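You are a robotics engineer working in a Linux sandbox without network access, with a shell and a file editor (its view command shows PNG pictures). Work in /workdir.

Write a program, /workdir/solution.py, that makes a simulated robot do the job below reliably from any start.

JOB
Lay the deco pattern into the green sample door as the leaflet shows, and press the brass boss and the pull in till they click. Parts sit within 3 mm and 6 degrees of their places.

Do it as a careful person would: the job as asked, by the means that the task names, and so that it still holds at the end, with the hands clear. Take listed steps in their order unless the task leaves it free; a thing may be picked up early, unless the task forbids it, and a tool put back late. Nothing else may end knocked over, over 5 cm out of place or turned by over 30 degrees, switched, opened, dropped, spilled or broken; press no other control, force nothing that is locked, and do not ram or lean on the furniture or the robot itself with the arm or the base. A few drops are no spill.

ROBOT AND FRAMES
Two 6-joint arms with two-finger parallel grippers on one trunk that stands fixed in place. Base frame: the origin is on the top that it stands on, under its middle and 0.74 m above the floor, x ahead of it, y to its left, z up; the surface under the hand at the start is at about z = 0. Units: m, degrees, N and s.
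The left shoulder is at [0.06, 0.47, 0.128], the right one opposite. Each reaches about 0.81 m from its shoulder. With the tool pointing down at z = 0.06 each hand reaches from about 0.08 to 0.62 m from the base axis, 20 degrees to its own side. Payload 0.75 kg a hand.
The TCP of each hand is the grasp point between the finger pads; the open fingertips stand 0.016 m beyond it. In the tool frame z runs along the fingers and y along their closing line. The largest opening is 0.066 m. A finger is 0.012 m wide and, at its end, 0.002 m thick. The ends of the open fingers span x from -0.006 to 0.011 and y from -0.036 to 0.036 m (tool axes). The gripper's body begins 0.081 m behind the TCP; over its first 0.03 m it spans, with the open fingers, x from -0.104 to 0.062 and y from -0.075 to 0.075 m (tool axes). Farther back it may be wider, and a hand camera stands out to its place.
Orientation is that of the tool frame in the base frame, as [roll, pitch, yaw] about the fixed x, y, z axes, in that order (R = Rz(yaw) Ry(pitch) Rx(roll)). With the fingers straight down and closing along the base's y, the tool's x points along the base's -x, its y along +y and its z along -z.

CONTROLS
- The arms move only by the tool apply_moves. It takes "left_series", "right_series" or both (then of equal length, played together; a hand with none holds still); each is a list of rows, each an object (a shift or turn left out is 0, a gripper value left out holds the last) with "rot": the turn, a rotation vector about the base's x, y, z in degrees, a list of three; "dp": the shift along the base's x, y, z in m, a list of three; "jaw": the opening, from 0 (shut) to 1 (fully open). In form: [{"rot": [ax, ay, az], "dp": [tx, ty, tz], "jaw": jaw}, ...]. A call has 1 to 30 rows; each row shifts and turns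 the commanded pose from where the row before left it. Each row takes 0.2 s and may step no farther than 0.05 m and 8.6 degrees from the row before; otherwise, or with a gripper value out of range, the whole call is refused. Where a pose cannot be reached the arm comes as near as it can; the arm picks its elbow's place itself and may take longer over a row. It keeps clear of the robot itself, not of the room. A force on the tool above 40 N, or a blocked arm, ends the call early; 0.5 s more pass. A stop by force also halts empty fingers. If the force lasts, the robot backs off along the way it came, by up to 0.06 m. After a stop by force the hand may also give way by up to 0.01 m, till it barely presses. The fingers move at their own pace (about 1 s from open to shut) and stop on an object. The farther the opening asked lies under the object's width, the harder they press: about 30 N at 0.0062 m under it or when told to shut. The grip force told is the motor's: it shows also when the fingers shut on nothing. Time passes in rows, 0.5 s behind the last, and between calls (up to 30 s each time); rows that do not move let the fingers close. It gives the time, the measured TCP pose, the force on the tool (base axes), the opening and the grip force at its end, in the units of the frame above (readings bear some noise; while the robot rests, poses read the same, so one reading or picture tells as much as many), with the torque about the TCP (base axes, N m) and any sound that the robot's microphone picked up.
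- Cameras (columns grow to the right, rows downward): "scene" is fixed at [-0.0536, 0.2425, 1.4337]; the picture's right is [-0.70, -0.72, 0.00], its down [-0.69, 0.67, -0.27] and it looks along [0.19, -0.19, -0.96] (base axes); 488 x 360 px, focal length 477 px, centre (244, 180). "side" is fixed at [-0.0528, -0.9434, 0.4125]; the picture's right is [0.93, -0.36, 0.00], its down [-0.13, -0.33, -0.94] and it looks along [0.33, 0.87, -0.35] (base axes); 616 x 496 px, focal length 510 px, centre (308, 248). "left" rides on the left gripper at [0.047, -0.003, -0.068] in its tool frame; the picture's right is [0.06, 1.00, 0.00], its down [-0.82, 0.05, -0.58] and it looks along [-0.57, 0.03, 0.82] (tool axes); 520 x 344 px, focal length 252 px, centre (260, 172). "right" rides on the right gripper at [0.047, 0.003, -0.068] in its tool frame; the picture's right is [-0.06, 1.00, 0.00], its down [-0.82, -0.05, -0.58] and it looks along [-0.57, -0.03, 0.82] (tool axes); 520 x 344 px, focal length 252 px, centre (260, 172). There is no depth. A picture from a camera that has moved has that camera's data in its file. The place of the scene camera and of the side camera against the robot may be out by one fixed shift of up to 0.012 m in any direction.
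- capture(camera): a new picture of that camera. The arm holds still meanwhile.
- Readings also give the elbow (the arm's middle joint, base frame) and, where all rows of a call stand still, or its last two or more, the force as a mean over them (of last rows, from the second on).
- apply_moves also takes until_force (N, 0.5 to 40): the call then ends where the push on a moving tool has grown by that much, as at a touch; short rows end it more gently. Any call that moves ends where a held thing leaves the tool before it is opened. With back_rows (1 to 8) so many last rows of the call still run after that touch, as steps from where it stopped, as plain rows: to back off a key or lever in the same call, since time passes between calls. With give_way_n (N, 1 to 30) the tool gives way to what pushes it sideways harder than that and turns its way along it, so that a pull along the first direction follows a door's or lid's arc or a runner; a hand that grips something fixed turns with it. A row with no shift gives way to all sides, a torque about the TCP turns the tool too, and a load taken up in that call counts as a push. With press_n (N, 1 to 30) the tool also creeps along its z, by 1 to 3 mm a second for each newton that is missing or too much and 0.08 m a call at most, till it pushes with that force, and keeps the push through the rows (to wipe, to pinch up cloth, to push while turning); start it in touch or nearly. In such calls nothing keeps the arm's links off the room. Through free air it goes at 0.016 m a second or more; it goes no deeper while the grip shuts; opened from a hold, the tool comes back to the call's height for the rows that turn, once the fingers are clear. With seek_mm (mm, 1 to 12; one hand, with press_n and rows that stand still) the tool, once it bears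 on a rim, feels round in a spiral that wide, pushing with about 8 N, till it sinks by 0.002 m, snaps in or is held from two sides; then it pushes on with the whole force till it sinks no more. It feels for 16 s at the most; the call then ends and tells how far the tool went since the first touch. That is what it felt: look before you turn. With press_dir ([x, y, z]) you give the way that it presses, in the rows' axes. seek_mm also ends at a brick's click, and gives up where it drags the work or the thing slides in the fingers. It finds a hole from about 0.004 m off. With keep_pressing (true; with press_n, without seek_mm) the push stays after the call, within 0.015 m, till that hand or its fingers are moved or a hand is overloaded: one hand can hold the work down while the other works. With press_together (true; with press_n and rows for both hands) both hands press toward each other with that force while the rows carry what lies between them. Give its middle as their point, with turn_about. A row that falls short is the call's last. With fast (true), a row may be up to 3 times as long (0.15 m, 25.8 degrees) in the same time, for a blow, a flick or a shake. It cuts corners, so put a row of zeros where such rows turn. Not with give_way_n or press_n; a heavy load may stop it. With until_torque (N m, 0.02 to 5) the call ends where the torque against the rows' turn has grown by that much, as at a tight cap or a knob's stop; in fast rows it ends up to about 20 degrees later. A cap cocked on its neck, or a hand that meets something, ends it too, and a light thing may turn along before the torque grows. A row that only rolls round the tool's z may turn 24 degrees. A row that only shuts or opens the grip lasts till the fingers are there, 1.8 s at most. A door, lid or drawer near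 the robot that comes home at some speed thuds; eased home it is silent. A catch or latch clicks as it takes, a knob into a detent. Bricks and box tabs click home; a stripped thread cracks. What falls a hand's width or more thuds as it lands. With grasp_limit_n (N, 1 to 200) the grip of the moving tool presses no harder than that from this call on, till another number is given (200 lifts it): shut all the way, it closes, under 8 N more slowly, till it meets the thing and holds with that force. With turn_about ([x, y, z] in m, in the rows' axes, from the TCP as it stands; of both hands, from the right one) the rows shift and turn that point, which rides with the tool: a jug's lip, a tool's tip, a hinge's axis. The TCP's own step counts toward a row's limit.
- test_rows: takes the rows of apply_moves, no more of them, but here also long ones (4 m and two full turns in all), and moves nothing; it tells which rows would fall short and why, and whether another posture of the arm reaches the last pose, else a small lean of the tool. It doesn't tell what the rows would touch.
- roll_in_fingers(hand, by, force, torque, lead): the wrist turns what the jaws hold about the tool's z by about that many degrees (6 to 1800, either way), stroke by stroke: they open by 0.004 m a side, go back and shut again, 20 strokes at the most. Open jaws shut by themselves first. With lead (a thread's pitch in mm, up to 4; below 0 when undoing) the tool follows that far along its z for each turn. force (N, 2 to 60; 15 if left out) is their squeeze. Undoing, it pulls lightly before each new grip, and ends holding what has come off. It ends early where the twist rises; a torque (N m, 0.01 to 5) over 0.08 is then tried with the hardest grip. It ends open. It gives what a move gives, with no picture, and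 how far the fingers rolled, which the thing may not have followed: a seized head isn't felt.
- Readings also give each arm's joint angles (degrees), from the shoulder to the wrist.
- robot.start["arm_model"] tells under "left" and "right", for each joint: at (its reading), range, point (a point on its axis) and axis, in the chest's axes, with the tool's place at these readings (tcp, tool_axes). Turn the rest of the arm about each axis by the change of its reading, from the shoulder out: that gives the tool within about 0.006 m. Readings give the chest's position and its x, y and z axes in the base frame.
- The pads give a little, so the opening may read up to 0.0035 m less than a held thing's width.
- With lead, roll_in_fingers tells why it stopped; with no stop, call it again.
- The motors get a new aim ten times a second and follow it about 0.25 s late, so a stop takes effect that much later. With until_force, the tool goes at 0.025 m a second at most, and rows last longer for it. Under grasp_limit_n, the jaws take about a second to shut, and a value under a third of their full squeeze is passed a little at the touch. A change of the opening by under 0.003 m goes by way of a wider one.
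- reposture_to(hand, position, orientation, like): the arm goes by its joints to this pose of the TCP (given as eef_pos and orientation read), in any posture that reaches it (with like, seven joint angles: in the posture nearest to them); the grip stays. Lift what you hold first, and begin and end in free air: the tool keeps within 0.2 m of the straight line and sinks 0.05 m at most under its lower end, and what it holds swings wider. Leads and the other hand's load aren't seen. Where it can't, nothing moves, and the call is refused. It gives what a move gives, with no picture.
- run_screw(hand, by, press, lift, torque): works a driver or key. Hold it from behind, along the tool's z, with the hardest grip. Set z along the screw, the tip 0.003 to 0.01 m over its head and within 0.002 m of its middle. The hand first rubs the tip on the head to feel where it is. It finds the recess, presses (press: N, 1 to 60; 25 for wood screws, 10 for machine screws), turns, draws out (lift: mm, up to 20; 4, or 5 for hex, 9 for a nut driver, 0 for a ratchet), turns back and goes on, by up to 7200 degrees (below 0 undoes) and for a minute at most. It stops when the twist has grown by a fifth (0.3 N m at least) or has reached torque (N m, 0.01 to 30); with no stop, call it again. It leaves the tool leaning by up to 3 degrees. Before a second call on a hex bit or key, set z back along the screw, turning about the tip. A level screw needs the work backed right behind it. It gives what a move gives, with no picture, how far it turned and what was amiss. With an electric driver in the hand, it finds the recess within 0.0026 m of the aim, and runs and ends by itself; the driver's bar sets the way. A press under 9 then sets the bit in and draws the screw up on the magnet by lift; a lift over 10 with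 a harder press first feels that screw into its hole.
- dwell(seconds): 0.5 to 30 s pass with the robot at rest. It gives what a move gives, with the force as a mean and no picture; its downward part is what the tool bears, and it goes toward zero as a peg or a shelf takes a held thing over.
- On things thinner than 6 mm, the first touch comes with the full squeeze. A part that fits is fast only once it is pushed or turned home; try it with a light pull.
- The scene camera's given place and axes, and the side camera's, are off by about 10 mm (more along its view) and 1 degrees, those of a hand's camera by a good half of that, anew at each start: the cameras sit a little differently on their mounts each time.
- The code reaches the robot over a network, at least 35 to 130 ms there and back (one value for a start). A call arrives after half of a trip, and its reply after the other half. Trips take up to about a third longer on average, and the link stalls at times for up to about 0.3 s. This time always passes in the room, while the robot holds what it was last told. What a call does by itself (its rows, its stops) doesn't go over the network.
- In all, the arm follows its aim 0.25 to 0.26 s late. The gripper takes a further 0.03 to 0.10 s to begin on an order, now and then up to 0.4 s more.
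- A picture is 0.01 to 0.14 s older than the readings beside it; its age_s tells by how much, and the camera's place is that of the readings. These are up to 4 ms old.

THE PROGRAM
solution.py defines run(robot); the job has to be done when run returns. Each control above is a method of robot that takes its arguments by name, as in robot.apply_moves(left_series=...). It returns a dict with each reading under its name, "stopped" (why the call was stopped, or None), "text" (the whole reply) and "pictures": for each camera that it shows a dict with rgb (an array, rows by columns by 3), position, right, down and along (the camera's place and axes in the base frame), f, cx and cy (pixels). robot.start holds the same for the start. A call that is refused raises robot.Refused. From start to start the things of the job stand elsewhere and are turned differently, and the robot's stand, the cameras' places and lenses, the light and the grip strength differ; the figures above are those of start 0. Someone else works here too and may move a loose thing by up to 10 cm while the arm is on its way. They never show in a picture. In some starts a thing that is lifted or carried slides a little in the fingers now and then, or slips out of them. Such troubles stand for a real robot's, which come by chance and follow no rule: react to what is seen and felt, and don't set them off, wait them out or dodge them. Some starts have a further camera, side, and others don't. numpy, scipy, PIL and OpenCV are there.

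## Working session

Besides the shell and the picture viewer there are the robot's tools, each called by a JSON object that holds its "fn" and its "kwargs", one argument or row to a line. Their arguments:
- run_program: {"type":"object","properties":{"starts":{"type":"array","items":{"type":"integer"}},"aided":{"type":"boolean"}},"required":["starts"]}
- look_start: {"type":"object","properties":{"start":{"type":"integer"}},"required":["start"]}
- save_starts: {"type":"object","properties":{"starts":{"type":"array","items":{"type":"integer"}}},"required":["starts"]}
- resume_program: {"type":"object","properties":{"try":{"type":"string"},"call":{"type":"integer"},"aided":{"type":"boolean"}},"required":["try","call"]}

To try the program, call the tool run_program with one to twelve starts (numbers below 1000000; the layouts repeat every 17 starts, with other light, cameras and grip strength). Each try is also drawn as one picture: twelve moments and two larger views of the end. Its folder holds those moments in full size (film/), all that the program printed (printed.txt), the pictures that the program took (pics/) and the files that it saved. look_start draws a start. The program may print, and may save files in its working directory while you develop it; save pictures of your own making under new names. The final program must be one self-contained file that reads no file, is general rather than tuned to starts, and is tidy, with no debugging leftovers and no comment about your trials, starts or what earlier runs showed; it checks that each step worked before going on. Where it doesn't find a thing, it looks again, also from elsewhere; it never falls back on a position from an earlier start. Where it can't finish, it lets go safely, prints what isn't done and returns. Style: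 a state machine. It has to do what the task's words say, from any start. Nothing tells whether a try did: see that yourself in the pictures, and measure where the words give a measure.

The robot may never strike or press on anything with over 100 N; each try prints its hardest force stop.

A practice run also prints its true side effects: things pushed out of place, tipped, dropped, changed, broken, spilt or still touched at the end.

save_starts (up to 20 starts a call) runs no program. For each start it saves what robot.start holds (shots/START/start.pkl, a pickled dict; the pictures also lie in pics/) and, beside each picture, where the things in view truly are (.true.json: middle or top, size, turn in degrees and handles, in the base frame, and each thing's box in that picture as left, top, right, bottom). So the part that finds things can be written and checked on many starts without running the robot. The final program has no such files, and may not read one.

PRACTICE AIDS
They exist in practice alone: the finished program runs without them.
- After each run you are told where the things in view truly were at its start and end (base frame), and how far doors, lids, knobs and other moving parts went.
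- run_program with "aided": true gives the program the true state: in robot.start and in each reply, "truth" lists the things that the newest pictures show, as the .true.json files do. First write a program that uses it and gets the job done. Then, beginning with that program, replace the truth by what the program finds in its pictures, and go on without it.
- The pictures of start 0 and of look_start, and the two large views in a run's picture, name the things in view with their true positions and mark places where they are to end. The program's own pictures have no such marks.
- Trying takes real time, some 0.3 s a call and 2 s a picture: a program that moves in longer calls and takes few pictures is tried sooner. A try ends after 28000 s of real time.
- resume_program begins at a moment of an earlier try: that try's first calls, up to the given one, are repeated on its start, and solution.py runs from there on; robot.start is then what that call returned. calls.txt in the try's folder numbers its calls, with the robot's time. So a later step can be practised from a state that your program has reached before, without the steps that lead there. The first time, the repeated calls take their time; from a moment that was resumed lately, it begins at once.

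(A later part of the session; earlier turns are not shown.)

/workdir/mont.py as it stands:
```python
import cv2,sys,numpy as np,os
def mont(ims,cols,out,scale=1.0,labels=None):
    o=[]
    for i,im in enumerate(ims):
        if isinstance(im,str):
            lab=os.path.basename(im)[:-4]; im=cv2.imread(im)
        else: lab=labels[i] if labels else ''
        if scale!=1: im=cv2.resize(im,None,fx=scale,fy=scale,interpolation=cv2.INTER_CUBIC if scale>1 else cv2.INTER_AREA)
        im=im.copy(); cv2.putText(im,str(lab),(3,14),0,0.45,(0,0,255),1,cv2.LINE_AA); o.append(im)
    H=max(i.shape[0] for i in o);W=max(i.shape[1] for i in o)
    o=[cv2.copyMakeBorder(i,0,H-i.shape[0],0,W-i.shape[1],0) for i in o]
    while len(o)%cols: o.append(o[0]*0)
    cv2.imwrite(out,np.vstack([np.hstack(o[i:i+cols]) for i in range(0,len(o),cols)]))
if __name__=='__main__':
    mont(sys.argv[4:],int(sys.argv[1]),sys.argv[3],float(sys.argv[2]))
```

View /workdir/v/a.png

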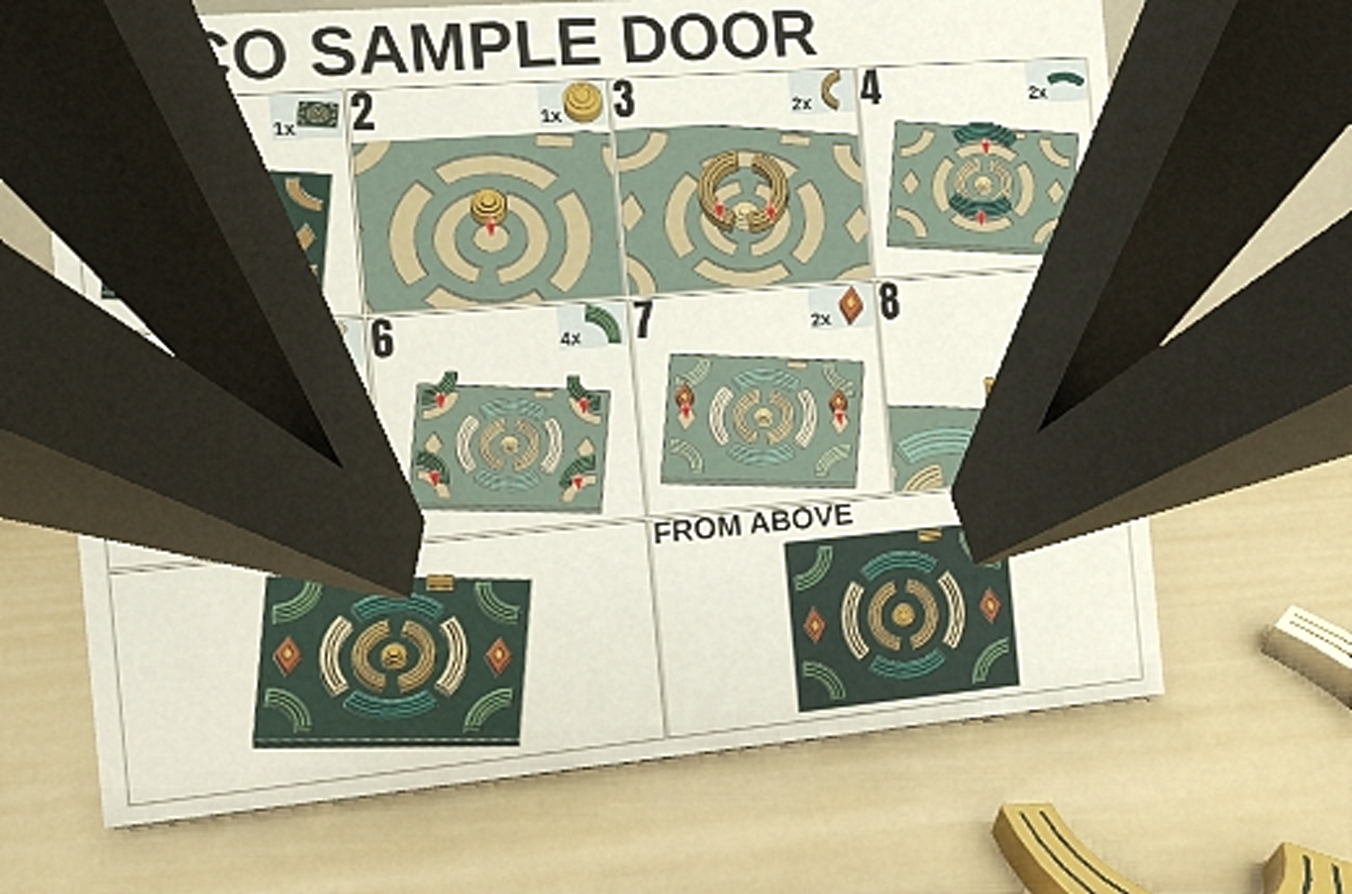

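View /workdir/v/b.png

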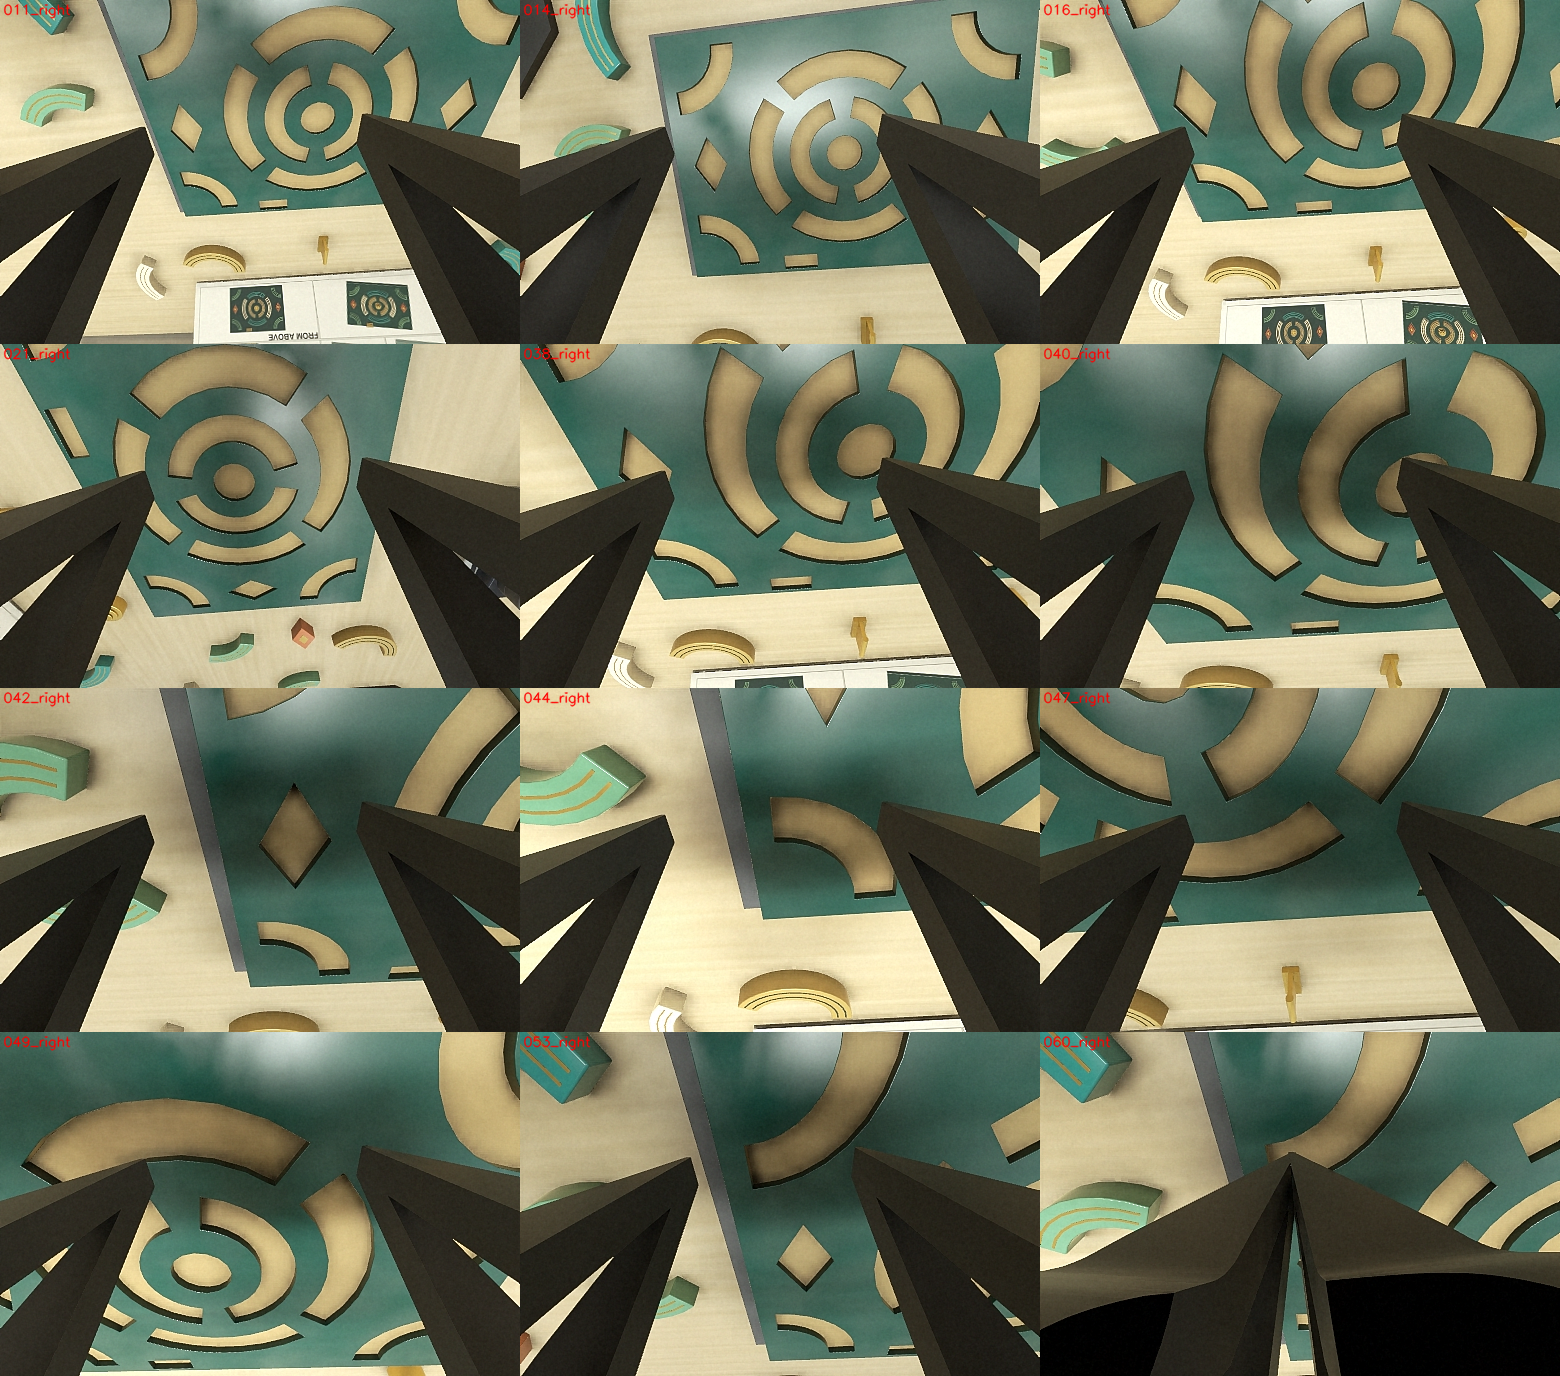

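```bash
cd /workdir; python3 -c "
import cv2,numpy as np
from mont import mont
a=cv2.imread('runs/003_start0/pics/040_right.png')[0:170,150:410]
b=cv2.imread('runs/003_start0/pics/044_right.png')[20:190,0:260]
c=cv2.imread('runs/003_start0/pics/047_right.png')[170:340,130:390]
d=cv2.imread('runs/003_start0/pics/021_right.png')[170:340,50:310]
mont([cv2.resize(x,None,fx=3,fy=3,interpolation=cv2.INTER_NEAREST) for x in (a,b,c,d)],2,'v/a.png')
print(cv2.imread('runs/003_start0/pics/040_right.png')[100,160:182,::-1].T)
print(cv2.imread('runs/003_start0/pics/040_right.png')[100,212:234,::-1].T)
"
```

```text
[[ 55  55  55  51  34  47  50  58  62  74  81  82  90 101 109 114 121 126
  130 133 136 137]
 [ 77  77  76  71  45  49  45  49  52  63  70  71  78  87  93  99 105 106
  108 112 115 116]
 [ 66  67  68  57  28  31  26  29  31  41  47  47  50  57  63  67  72  74
   75  77  78  80]]
[[115 118 116 111 108 105 107 101  99  95  95  43  42  39  37  34  34  34
   37  38  41  41]
 [100 102 103  97  93  91  92  88  86  81  88  46  58  60  56  53  54  55
   55  56  61  62]
 [ 68  71  71  66  64  63  64  60  61  57  67  30  45  49  46  44  43  43
   45  47  49  49]]
```

View /workdir/v/a.png

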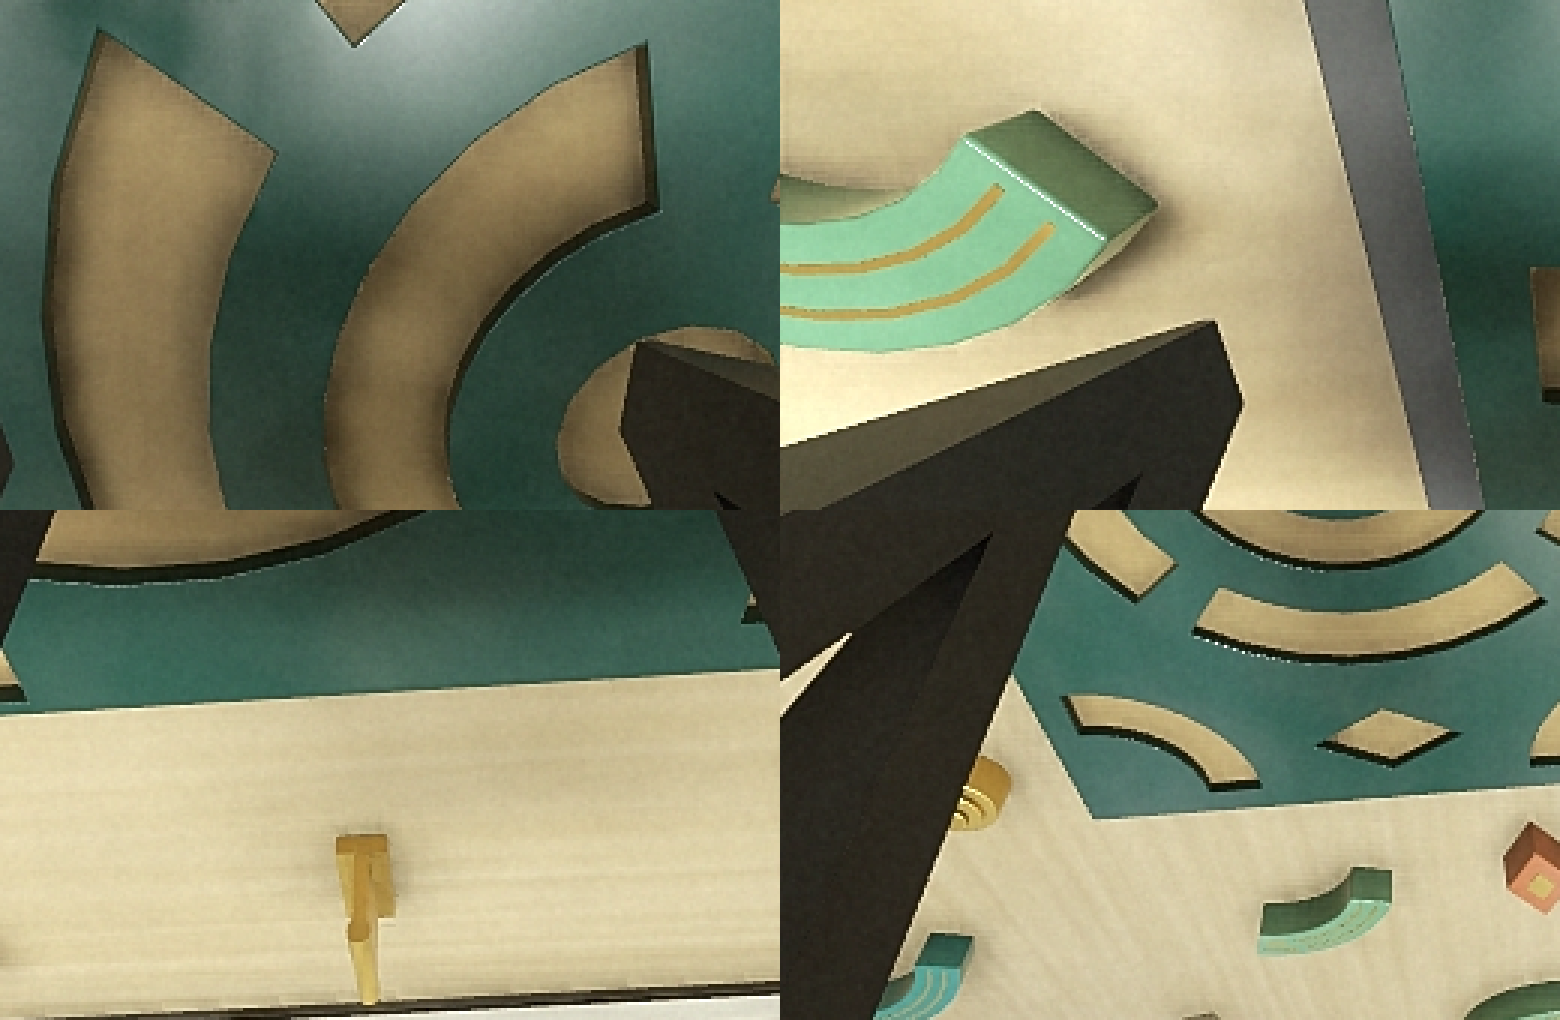

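```bash
cd /workdir; cat > dv.py <<'EOF'
import numpy as np,cv2,pickle,json
from scipy.spatial.transform import Rotation as Rot
from mont import mont
def camT(pic):
    T=np.eye(4); R=np.array([pic['right'],pic['down'],pic['along']]).T
    u,_,vt=np.linalg.svd(R); T[:3,:3]=u@vt; T[:3,3]=pic['position']; return T
def proj(T,pic,P):
    q=(P-T[:3,3])@T[:3,:3]; return q[...,:2]/q[...,2:]*pic['f']+[pic['cx']-.5,pic['cy']-.5]
def rect(pic,T,x0,x1,y0,y1,z,res):
    xs=np.arange(x1,x0,-res);ys=np.arange(y1,y0,-res)
    X,Y=np.meshgrid(xs,ys,indexing='ij')
    uv=proj(T,pic,np.stack([X,Y,X*0+z],-1)).astype(np.float32)
    return cv2.remap(pic['rgb'],uv[...,0],uv[...,1],cv2.INTER_CUBIC)
EOF
python3 -c "
from dv import *
L=pickle.load(open('runs/003_start0/log.pkl','rb'))
caps=[l[2] for l in L if l[0]=='cap' and l[1]=='right']
pic=caps[4]['pictures']['right']
T=camT(pic)
im=rect(pic,T,0.1,0.4,-0.29,0.11,0.021,0.0004)[...,::-1].copy()
for k in range(0,1000,50):
    cv2.line(im,(k,0),(k,750),(0,0,255) if k==500 else (255,0,0),1)
for k in range(25,750,50):
    cv2.line(im,(0,k),(1000,k),(0,0,255) if k==375 else (255,0,0),1)
cv2.imwrite('v/a.png',im)
"
```

```text
(no output)
```

View /workdir/v/a.png

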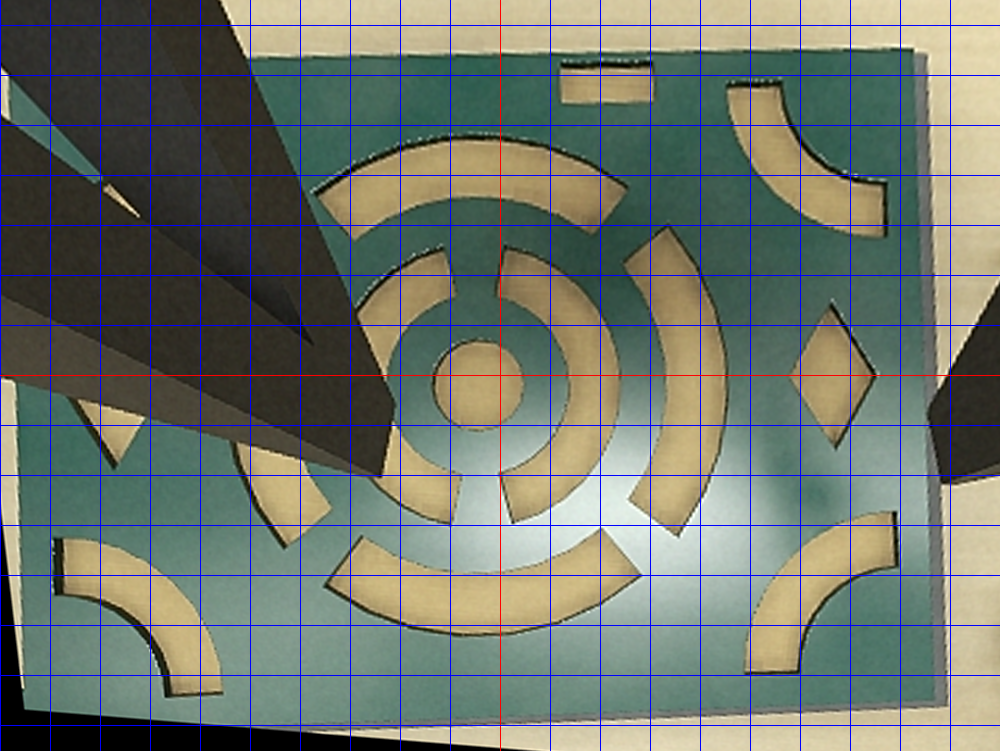

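```bash
cd /workdir; cat > fitdoor.py <<'EOF'
from dv import *
from scipy.optimize import least_squares
from scipy.ndimage import map_coordinates, gaussian_filter1d
L=pickle.load(open('runs/003_start0/log.pkl','rb'))
caps=[l[2] for l in L if l[0]=='cap' and l[1]=='right'][3:22]
names='rb r0 r1 ra l0 l1 la cx cy c0 c1 ca dy dl dw px py pl pw depth'.split()
g0=np.array([17.5,34.5,53.5,78,70.5,93.5,39,113,154,37.5,58.5,45.5,133,28,16.5,112,-50,17.5,8,5.])
def arc(c,mid,r0,r1,half,n=24):
    a=np.radians(mid+np.linspace(-half,half,n+1)); u=np.c_[np.cos(a),np.sin(a)]
    ends=np.linspace(0,1,6)[1:-1,None]
    o=u*r1;i=u[::-1]*r0
    return np.vstack([o,o[-1]+(i[0]-o[-1])*ends,i,i[-1]+(o[0]-i[-1])*ends])+c
def sub(P,n):
    return np.vstack([P[i]+(P[(i+1)%len(P)]-P[i])*np.linspace(0,1,n+1)[:-1,None] for i in range(len(P))])
def polys(g):
    d=dict(zip(names,g));o=[]
    a=np.radians(np.arange(0,360,12.));o.append(np.c_[np.cos(a),np.sin(a)]*d['rb'])
    for m in(90,-90):o.append(arc([0,0],m,d['r0'],d['r1'],d['ra'],40))
    for m in(0,180,90,-90):o.append(arc([0,0],m,d['l0'],d['l1'],d['la'],40))
    for sx in(1,-1):
        for sy in(1,-1):o.append(arc([sx*d['cx'],sy*d['cy']],np.degrees(np.arctan2(-sy,-sx)),d['c0'],d['c1'],d['ca']))
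    for sy in(1,-1):o.append(sub(np.array([[d['dl'],0],[0,d['dw']],[-d['dl'],0],[0,-d['dw']]]),8)+[0,sy*d['dy']])
    o.append(sub(np.array([[d['pw'],-d['pl']],[d['pw'],d['pl']],[-d['pw'],d['pl']],[-d['pw'],-d['pl']]]),6)+[d['px'],d['py']])
    o.append(sub(np.array([[125,-170],[125,170],[-125,170],[-125,-170.]]),60)[::-1])
    return o
def samples(g):
    P=[];N=[];I=[]
    for k,p in enumerate(polys(g)):
        q=np.roll(p,-1,0);t=q-p;t/=np.linalg.norm(t,axis=1)[:,None]
        P.append((p+q)/2);N.append(np.c_[t[:,1],-t[:,0]]);I+= [k]*len(p)
    return np.vstack(P)/1000,np.vstack(N),np.array(I)
def pts(g,T):
    P,N,I=samples(g)
    wall=((T[:2,3]-P)*N).sum(1)<0
    z=np.where(wall&(I<14),0.021-g[-1]/1000,0.021)
    ok=~(wall&(I==14))
    return np.c_[P,z],np.c_[N,0*z],I,ok,wall
def upd(T,x):
    T=T.copy();T[:3,:3]=Rot.from_rotvec(x[:3]).as_matrix()@T[:3,:3];T[:3,3]+=x[3:6];return T
def match(pic,T,g,W):
    P,N,I,ok,wall=pts(g,T)
    q=(P-T[:3,3])@T[:3,:3]; ok&=q[:,2]>0.03
    uv=proj(T,pic,P);t=proj(T,pic,P+1e-4*np.c_[-N[:,1],N[:,0],N[:,2]])-uv;t/=np.linalg.norm(t,axis=1)[:,None]
    n=np.c_[t[:,1],-t[:,0]];n*=np.sign(((proj(T,pic,P+1e-4*N)-uv)*n).sum(1))[:,None]
    ok&=(uv[:,0]>3)&(uv[:,0]<516)&(uv[:,1]>3)&(uv[:,1]<340)
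    s=np.arange(-W-4,W+4.01,0.5)
    X=uv[:,None]+s[None,:,None]*n[:,None]
    rgb=pic['rgb'].astype(float)
    pr=np.stack([map_coordinates(rgb[...,c],[X[...,1],X[...,0]],order=1,mode='nearest') for c in range(3)],-1)
    gr=-gaussian_filter1d(pr[...,0],1.2,axis=1,order=1)
    ins=np.roll(pr,5,1);out=np.roll(pr,-5,1)
    good=(ins[...,0]>ins[...,1]*1.02)&(ins[...,0]>75)&(out[...,0]<0.8*ins[...,0])
    good&=(out[...,1]>out[...,0]*1.15)|(wall[:,None]&(np.roll(pr,-24,1)[...,1]>1.15*np.roll(pr,-24,1)[...,0])) if W>6 else (out[...,1]>out[...,0]*1.15)|(wall[:,None]&(out[...,1]>out[...,0]*0.98))
    sc=np.where(good,gr,0);sc[:,:8]=0;sc[:,-8:]=0
    j=sc.argmax(1).clip(1,len(s)-2);r=np.arange(len(j))
    ok&=sc[r,j]>3
    a,b,c=gr[r,j-1],gr[r,j],gr[r,j+1]
    off=s[j]+0.5*np.clip(0.5*(a-c)/np.minimum(a-2*b+c,-1e-6),-1,1)
    return ok,uv+off[:,None]*n,n
def res(pic,T,g,m):
    ok,e,n=m;P=pts(g,T)[0];return ((proj(T,pic,P[ok])-e[ok])*n[ok]).sum(1)
def fitpose(pic,T,g,Ws):
    for W in Ws:
        m=match(pic,T,g,W)
        x=least_squares(lambda x:np.r_[res(pic,upd(T,x),g,m),x[:3]*20,x[3:]*100],np.zeros(6),loss='cauchy',f_scale=max(W/6,0.5),x_scale=[1,1,1,.2,.2,.2]).x
        T=upd(T,x)
    return T,m
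if __name__=='__main__':
    pics=[c['pictures']['right'] for c in caps]
    T0=[camT(p) for p in pics]
    for T in T0:T[:3,3]-=[0.25,-0.09,0]
    Ts=[];g=g0.copy()
    D=None
    for i in [1,0]+list(range(2,len(pics))):
        T=T0[i] if D is None else T0[i]@D
        T,m=fitpose(pics[i],T,g,[20,20,14,10,10,6,4,3]);D=np.linalg.inv(T0[i])@T
        Ts.append((i,T))
    Ts=[t for i,t in sorted(Ts,key=lambda a:a[0])]
    for it in range(3):
        ms=[match(p,T,g,3) for p,T in zip(pics,Ts)]
        f=lambda x:np.concatenate([res(p,upd(T,x[20+6*i:26+6*i]),g+x[:20]*1000,m) for i,(p,T,m) in enumerate(zip(pics,Ts,ms))])
        x=least_squares(f,np.zeros(20+6*len(pics)),loss='cauchy',f_scale=0.7,max_nfev=6).x
        g=g+x[:20]*1000;Ts=[upd(T,x[20+6*i:26+6*i]) for i,T in enumerate(Ts)]
    print(dict(zip(names,g.round(2).tolist())))
    for i,(p,T) in enumerate(zip(pics,Ts)):
        m=match(p,T,g,3);r=res(p,T,g,m)
        print(i,len(r),np.median(abs(r)).round(2),'dp',((T[:3,3]-T0[i][:3,3])*1000).round(1),'dr',Rot.from_matrix(T[:3,:3]@T0[i][:3,:3].T).as_rotvec(degrees=True).round(2))
    pickle.dump((g,Ts,T0),open('door0.pkl','wb'))
EOF
time python3 fitdoor.py
```

```text
{'rb': 17.07, 'r0': 34.17, 'r1': 53.54, 'ra': 77.93, 'l0': 71.04, 'l1': 94.37, 'la': 38.98, 'cx': 112.84, 'cy': 157.72, 'c0': 38.93, 'c1': 60.27, 'ca': 44.91, 'dy': 134.97, 'dl': 28.36, 'dw': 16.83, 'px': 113.16, 'py': -49.03, 'pl': 15.94, 'pw': 7.97, 'depth': 4.22}
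0 796 0.13 dp [  9.5   1.7 -12.2] dr [-0.25 -0.52 -1.94]
1 716 0.21 dp [  0.9  -0.2 -15.5] dr [-1.07 -0.74 -1.66]
2 583 0.18 dp [  8.5   0.5 -12.7] dr [-0.07 -0.56 -1.81]
3 720 0.11 dp [  4.9   6.6 -11.9] dr [-0.44 -0.26 -1.84]
4 744 0.11 dp [ -2.    7.1 -11.4] dr [-0.58 -0.32 -1.89]
5 605 0.13 dp [ -6.7   2.6 -11.3] dr [-0.65 -0.43 -1.9 ]
6 428 0.14 dp [ -6.6  -4.1 -11.4] dr [-0.56 -0.47 -1.85]
7 737 0.1 dp [ -2.    6.9 -11.4] dr [-0.58 -0.33 -1.84]
8 586 0.19 dp [  8.3   1.  -13. ] dr [-0.08 -0.65 -1.78]
9 498 0.13 dp [  8.7  -4.7 -12.3] dr [-0.35 -0.61 -1.81]
10 376 0.13 dp [  3.9  -8.4 -12. ] dr [-0.61 -0.71 -1.88]
11 535 0.11 dp [  9.3   2.1 -11.9] dr [-0.33 -0.3  -1.75]
12 420 0.18 dp [  9.2   2.2 -12. ] dr [-0.32 -0.28 -1.66]
13 167 0.19 dp [  9.3   2.2 -11.9] dr [-0.4  -0.08 -1.62]
14 86 0.35 dp [  9.8   2.2 -11.8] dr [-0.6   0.35 -1.29]
15 192 0.2 dp [  8.5   2.5 -12.2] dr [-0.43 -0.44 -1.83]
16 559 0.15 dp [  9.    2.1 -11.7] dr [-0.22 -0.41 -1.72]
17 242 0.13 dp [  9.2   2.  -12. ] dr [-0.28 -0.24 -1.61]
18 203 0.14 dp [  9.5   1.9 -12. ] dr [-0.24 -0.21 -1.6 ]
real	0m39.559s
user	0m40.581s
sys	0m0.842s
```

```bash
cd /workdir; cat > t1.py <<'EOF'
import fitdoor as F
from fitdoor import *
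g,Ts,T0=pickle.load(open('door0.pkl','rb'))
oarc=F.arc
F.arc=lambda c,mid,r0,r1,half,n=24: oarc(c,mid,r0,r1,half,160)
pics=[c['pictures']['right'] for c in caps]
E=[]
for p,T in zip(pics,Ts):
    ok,e,n=match(p,T,g,4);P,N,I,_,wall=pts(g,T)
    d=np.c_[(e-[259.5,171.5])/p['f'],np.ones(len(e))]@T[:3,:3].T
    t=(P[:,2]-T[2,3])/d[:,2];X=T[:3,3]+d*t[:,None]
    ok&=t<0.19
    E.append(np.c_[X[:,:2]*1000,I,wall][ok])
E=np.vstack(E)
img=np.full((900,1400,3),255,np.uint8)
d=dict(zip(names,g))
def plot(row,ang,dr,w,span):
    y0=row*110+55;cv2.line(img,(0,y0),(1400,y0),(200,200,200))
    for a in range(-span,span+1,5): cv2.line(img,(int(700+a/span*680),y0-50),(int(700+a/span*680),y0+50),(230,230,230) if a%10 else (190,190,190))
    for a,r,ww in zip(ang,dr,w):
        if abs(r)<1.2: cv2.circle(img,(int(700+a/span*680),int(y0-r*45)),1,(0,0,255) if ww else (255,0,0))
def pol(ids,cs,mids):
    o=[]
    for i,c,m in zip(ids,cs,mids):
        e=E[E[:,2]==i];v=e[:,:2]-c
        o.append(np.c_[(np.degrees(np.arctan2(v[:,1],v[:,0]))-m+180)%360-180,np.hypot(*v.T),e[:,3]])
    return np.vstack(o)
o=pol([1,2],[[0,0]]*2,[90,-90]);plot(0,o[:,0],o[:,1]-d['r1'],o[:,2],80);plot(1,o[:,0],o[:,1]-d['r0'],o[:,2],80)
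o=pol([3,4,5,6],[[0,0]]*4,[0,180,90,-90]);plot(2,o[:,0],o[:,1]-d['l1'],o[:,2],40);plot(3,o[:,0],o[:,1]-d['l0'],o[:,2],40)
S=[(1,1),(1,-1),(-1,1),(-1,-1)]
o=pol([7,8,9,10],[[a*d['cx'],b*d['cy']] for a,b in S],[np.degrees(np.arctan2(-b,-a)) for a,b in S]);plot(4,o[:,0],o[:,1]-d['c1'],o[:,2],50);plot(5,o[:,0],o[:,1]-d['c0'],o[:,2],50)
o=pol([0],[[0,0]],[0]);plot(6,o[:,0],o[:,1]-d['rb'],o[:,2],180)
cv2.imwrite('v/a.png',img[:780])
EOF
python3 t1.py
```

```text
(no output)
```

View /workdir/v/a.png

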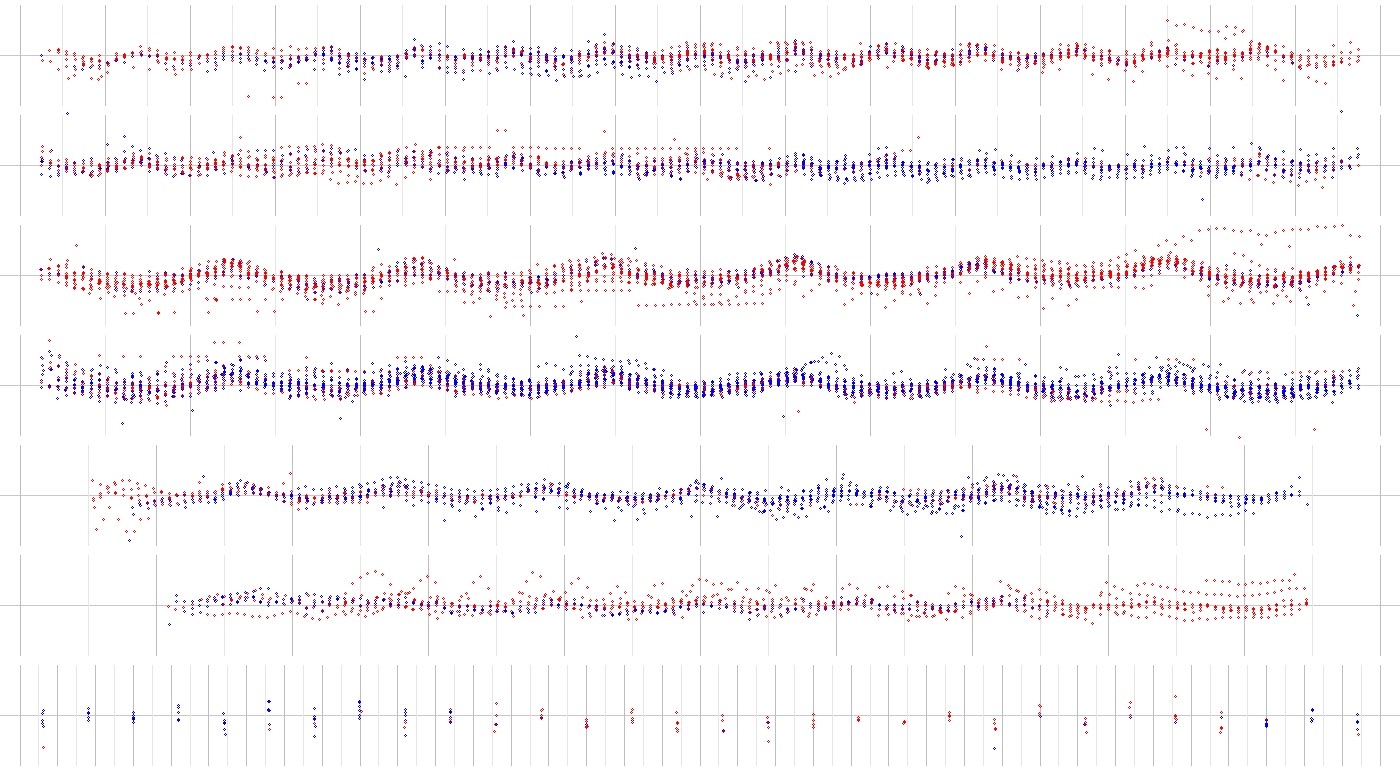

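```bash
cd /workdir; cat > t2.py <<'EOF'
from dv import *
import glob
def truth(s):
    seen={}
    for f in glob.glob(f'shots/{s}/pics/*.true.json'):
        for x in json.load(open(f))['things']: seen[(x['name'],tuple(x['centre']))]=x
    return list(seen.values())
if __name__=='__main__':
    ims=[]
    for s in range(17):
        d=pickle.load(open(f'shots/{s}/start.pkl','rb'))
        lf=[x for x in truth(s) if x['name']=='leaflet']
        c,yaw=(np.array(lf[0]['centre']),np.radians(lf[0]['yaw']+90)) if lf else (np.array([0.69,{1:0,4:-0.08,10:0.03,11:0,15:0,16:0}[s],0]),0)
        lean=np.radians(30)
        v,u=np.meshgrid(np.arange(0.36,-0.06,-0.0016),np.arange(0.28,-0.28,-0.0016),indexing='ij')
        P=np.stack([-0.0965+v*np.sin(lean),u,v*np.cos(lean)],-1)@Rot.from_euler('z',yaw).as_matrix().T+[c[0],c[1],0]
        pic=d['pictures']['side' if s in(0,3,7,9,12,13,14,15,16) and 0 else 'scene'];uv=proj(camT(pic),pic,P).astype(np.float32)
        ims.append(cv2.remap(pic['rgb'],uv[...,0],uv[...,1],cv2.INTER_CUBIC)[...,::-1])
    mont(ims,5,'v/a.png',labels=list(range(17)))
    for s in range(17):
        o=[]
        for x in truth(s):
            if 'door' in x['name'] or 'leaf' in x['name']: continue
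            c=np.array(x['centre'][:2]);dl=np.linalg.norm(c-[.06,.47]);dr=np.linalg.norm(c-[.06,-.47])
            if min(dl,dr)>0.57 or min(dl,dr)<0.17: o.append(f"{x['name'].split()[-2]} {x['name'].split()[-1]} L{dl:.3f} R{dr:.3f} y{x['yaw']:.0f}")
        print(s,'; '.join(o))
EOF
python3 t2.py
```

```text
0 teal arc L0.786 R0.159 y176; tab pull L0.679 R0.573 y-1
1 cream arc L0.651 R0.632 y-117
2 teal arc L0.159 R0.947 y-114; green arc L0.784 R0.156 y-9; brass boss L0.626 R0.606 y69
3 cream arc L0.584 R0.749 y-76; orange diamond L0.147 R0.889 y-50; orange diamond L0.920 R0.167 y-42; brass boss L0.650 R0.630 y-26; tab pull L0.674 R0.685 y9
4 cream arc L0.711 R0.590 y-60
5 teal arc L0.581 R0.953 y-126; green arc L0.618 R0.690 y-120; green arc L0.993 R0.158 y18; green arc L0.830 R0.125 y178; brass boss L0.168 R0.785 y-93
6 half ring L0.570 R0.757 y57
7 brass boss L0.607 R0.693 y-6
8 orange diamond L0.810 R0.145 y-126
9 cream arc L0.784 R0.160 y54; green arc L0.682 R0.608 y-108; green arc L0.578 R0.945 y-123; green arc L0.788 R0.576 y81
10 cream arc L0.589 R0.711 y33; tab pull L0.686 R0.661 y79
11 half ring L0.144 R0.811 y-176; green arc L0.156 R1.051 y-69; green arc L0.780 R0.160 y-4
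12 half ring L0.943 R0.167 y5; green arc L0.622 R0.666 y-3; orange diamond L0.577 R0.946 y76; tab pull L0.699 R0.609 y77
13 cream arc L0.576 R0.937 y123; green arc L0.669 R0.630 y-171
14 green arc L0.693 R0.609 y170; orange diamond L0.596 R0.703 y119
15 half ring L0.624 R0.690 y-65; orange diamond L0.162 R0.932 y12
16 cream arc L0.734 R0.574 y71; orange diamond L0.148 R0.801 y-43
```

View /workdir/v/a.png

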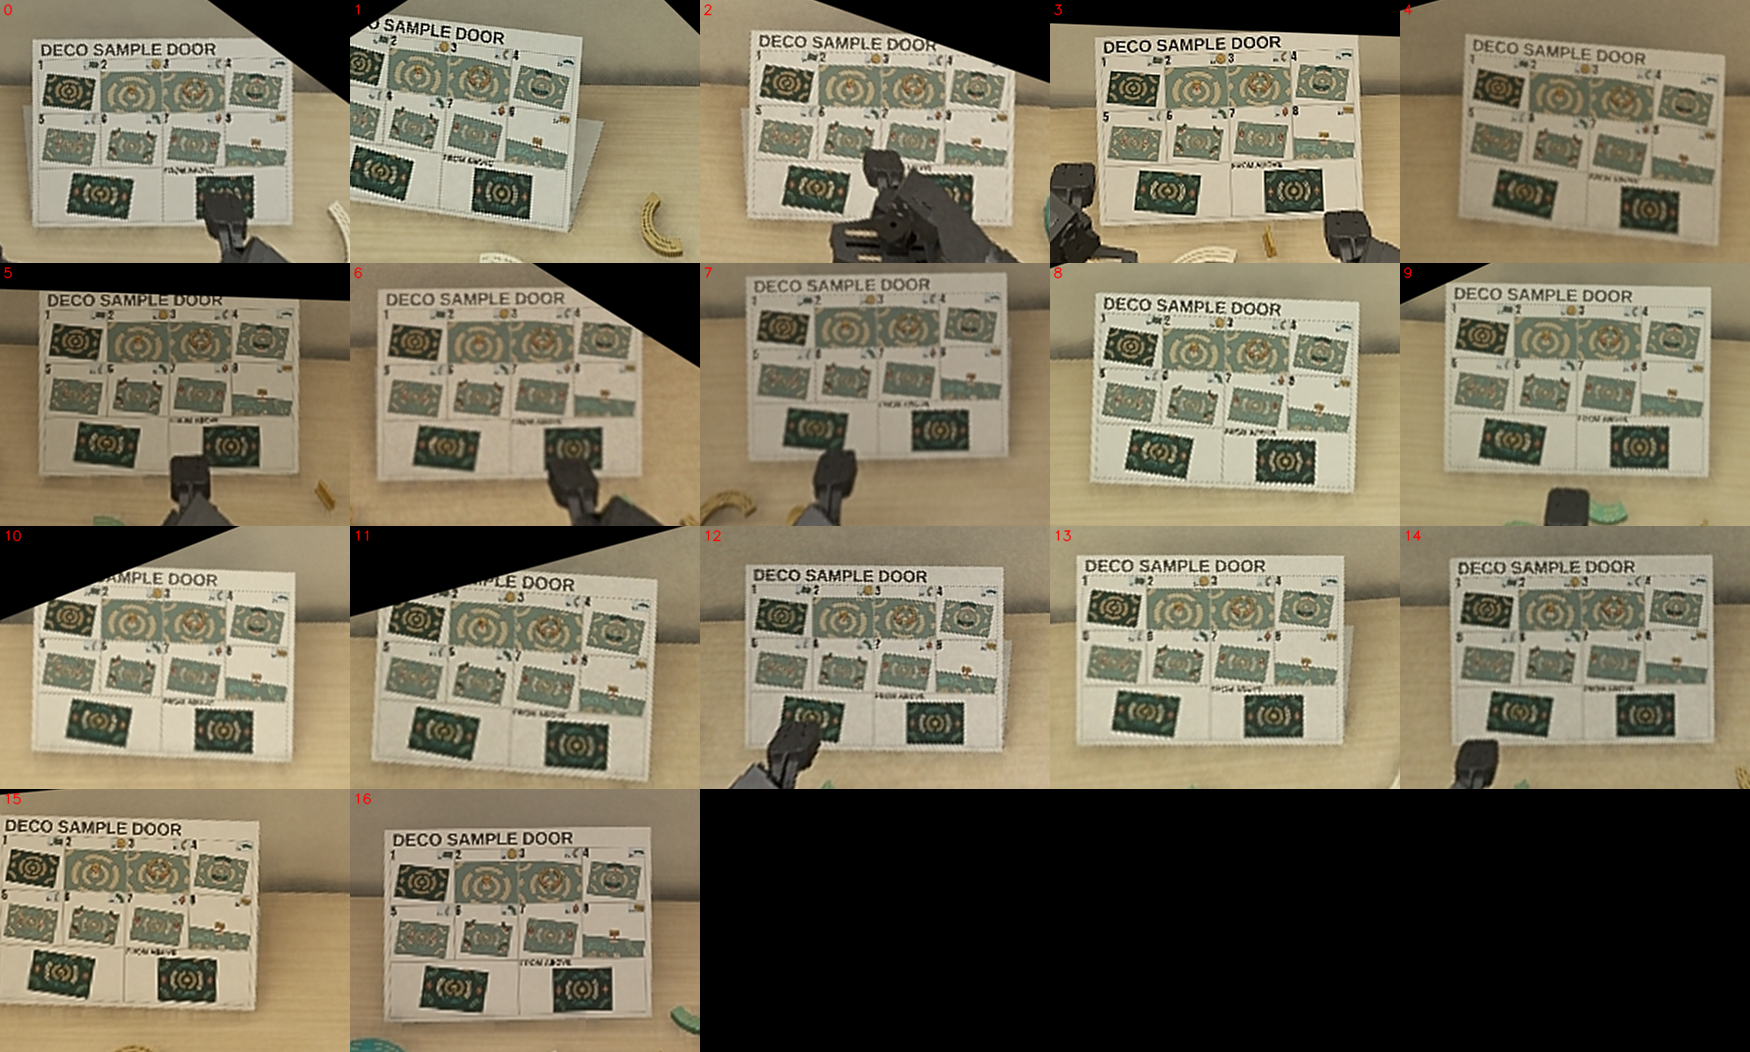

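```bash
cd /workdir; mkdir -p src; cat > src/kin0.py <<'EOF'
import numpy as np, cv2
from scipy.spatial.transform import Rotation
DOWN = np.diag([-1.0, 1.0, -1.0])
def rot(v): return cv2.Rodrigues(np.asarray(v, float))[0]
def rot_vector(R): return Rotation.from_matrix(R).as_rotvec()
def rot_z(a): return rot([0, 0, a])
def pose(R=np.eye(3), p=(0, 0, 0)):
    T = np.eye(4); T[:3, :3] = R; T[:3, 3] = p; return T
def inv(T): return pose(T[:3,:3].T, -T[:3,:3].T@T[:3,3])
def wrap(a): return (a+np.pi)%(2*np.pi)-np.pi
class Kin:
    def __init__(s, start, side):
        m=start['arm_model'][side]; P=np.array(m['point'])
        s.S=P[1]+start['chest position']; s.l1=np.linalg.norm(P[3]-P[1]); s.l2=np.linalg.norm(P[5]-P[3]); s.l3=np.linalg.norm(m['tcp']-P[5])
    def polar(s,T):
        w=T[:3,3]-s.l3*T[:3,2]-s.S; a=np.arctan2(w[1],w[0])
        R=rot_z(-a)@T[:3,:3]@DOWN; z=R[:,2]; ax=np.cross([0,0,1],z); n=np.linalg.norm(ax)
        lean=ax/max(n,1e-9)*np.arctan2(n,z[2]); Q=rot(-lean)@R
        return np.array([a,np.hypot(w[0],w[1]),w[2],lean[0],lean[1],np.arctan2(Q[1,0],Q[0,0])])
    def unpolar(s,c):
        R=rot_z(c[0])@rot([c[3],c[4],0])@rot_z(c[5])@DOWN
        return pose(R,s.S+[c[1]*np.cos(c[0]),c[1]*np.sin(c[0]),c[2]]+s.l3*R[:,2])
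def tool(r,h): return pose(Rotation.from_euler('xyz',r[h+'_orientation'],degrees=True).as_matrix(),r[h+'_eef_pos'])
class Dev:
    def __init__(s,robot):
        s.robot=robot; s.r=robot.start; s.k={h:Kin(robot.start,h) for h in('left','right')}; s.log=[]; s.jaw={'left':1,'right':1}
    def rows(s,h,T,step=0.04):
        k=s.k[h];T0=tool(s.r,h);c0,c1=k.polar(T0),k.polar(T)
        for n in range(1,200):
            Ts=[k.unpolar(c0+(c1-c0)*t) for t in np.linspace(0,1,n+1)]
            rows=[{'dp':(b[:3,3]-a[:3,3]).tolist(),'rot':np.degrees(rot_vector(b[:3,:3]@a[:3,:3].T)).tolist()} for a,b in zip(Ts,Ts[1:])]
            if all(np.linalg.norm(r['dp'])<step and np.linalg.norm(r['rot'])<8.4 for r in rows): return rows
    def play(s,h,rows,tag='',**kw):
        for i in range(0,len(rows),30):
            s.r=s.robot.apply_moves(**{h+'_series':rows[i:i+30]},**kw)
            s.log.append(dict(kind='move',h=h,tag=tag,rows=rows[i:i+30],r=s.r))
            extra=[l for l in s.r['text'].split('\n') if not l.startswith(('left_','right_','chest','clock','left joints','right joints'))]
            if extra or s.r['stopped']: print(tag,h,s.r['stopped'],extra)
        return s.r
    def go(s,h,T,jaw=None,tag='',step=0.04,**kw):
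        rows=s.rows(h,T,step)
        if jaw is not None: rows[0]['jaw']=jaw
        return s.play(h,rows,tag,**kw)
    def cap(s,c,tag=''):
        s.r=s.robot.capture(camera=c); s.log.append(dict(kind='cap',h=c,tag=tag,r=s.r)); return s.r['pictures'][c]
EOF
cat src/kin0.py > solution.py; cat >> solution.py <<'EOF'
import pickle,time
def run(robot):
    D=Dev(robot); t0=time.time()
    sg={'left':1,'right':-1}; rad=np.radians
    def park(h): D.go(h,D.k[h].unpolar([sg[h]*rad(25),0.22,0.33,0,0,0]),jaw=1,tag='park')
    park('left');park('right')
    D.cap('scene','scene'); truth=D.r['truth']
    pic=D.r['pictures']['scene']
    for h in('left','right'):
        k=D.k[h]
        for a in (15,-15,-45,-72,-95):
            D.go(h,k.unpolar([sg[h]*rad(a),0.26,0.35,0,rad(15),0]),tag='survey'); D.cap(h,'survey')
        for a,r,z,ro,le in((-60,0.42,0.2,0,15),(-75,0.45,0.2,-60,0),(-55,0.53,0.17,-140,0),(-60,0.53,0.16,100,-10)):
            D.go(h,k.unpolar([sg[h]*rad(a),r,z,0,rad(le),sg[h]*rad(ro)]),tag='door'); D.cap(h,'door')
        mine=[t for t in truth if 'door' not in t['name'] and 'leaf' not in t['name'] and 0.2<np.linalg.norm(t['centre'][:2]-k.S[:2])<0.54 and t['centre'][0]<0.53 and np.hypot(*t['centre'][:2])>0.22]
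        seen=set();n=0
        mine.sort(key=lambda t:0 if 'brass' in t['name'] else 1)
        for t in mine:
            if t['name'] in seen or n>=4: continue
            seen.add(t['name']);n+=1
            yaw=rad(t['yaw']+(90 if 'diamond' in t['name'] else 0))
            Ts=[pose(rot_z(yaw+f)@DOWN,t['centre']) for f in(0,np.pi)]
            T=min(Ts,key=lambda T:abs(k.polar(T)[5]))
            for z in (0.13,0.062):
                T[2,3]=z; D.go(h,T,tag='part'); D.cap(h,'part '+t['name'])
            T[2,3]=0.13; D.go(h,T)
        D.go(h,k.unpolar([sg[h]*rad(-20),0.3,0.2,0,0,0]))
        for j in (1,0.7,0.45,0.25,0.08):
            D.play(h,[{'jaw':j}]); D.cap(h,'jaw')
        park(h)
    print('real',time.time()-t0)
    pickle.dump((robot.start,D.log),open('log.pkl','wb'))
EOF
```

```text
(no output)
```

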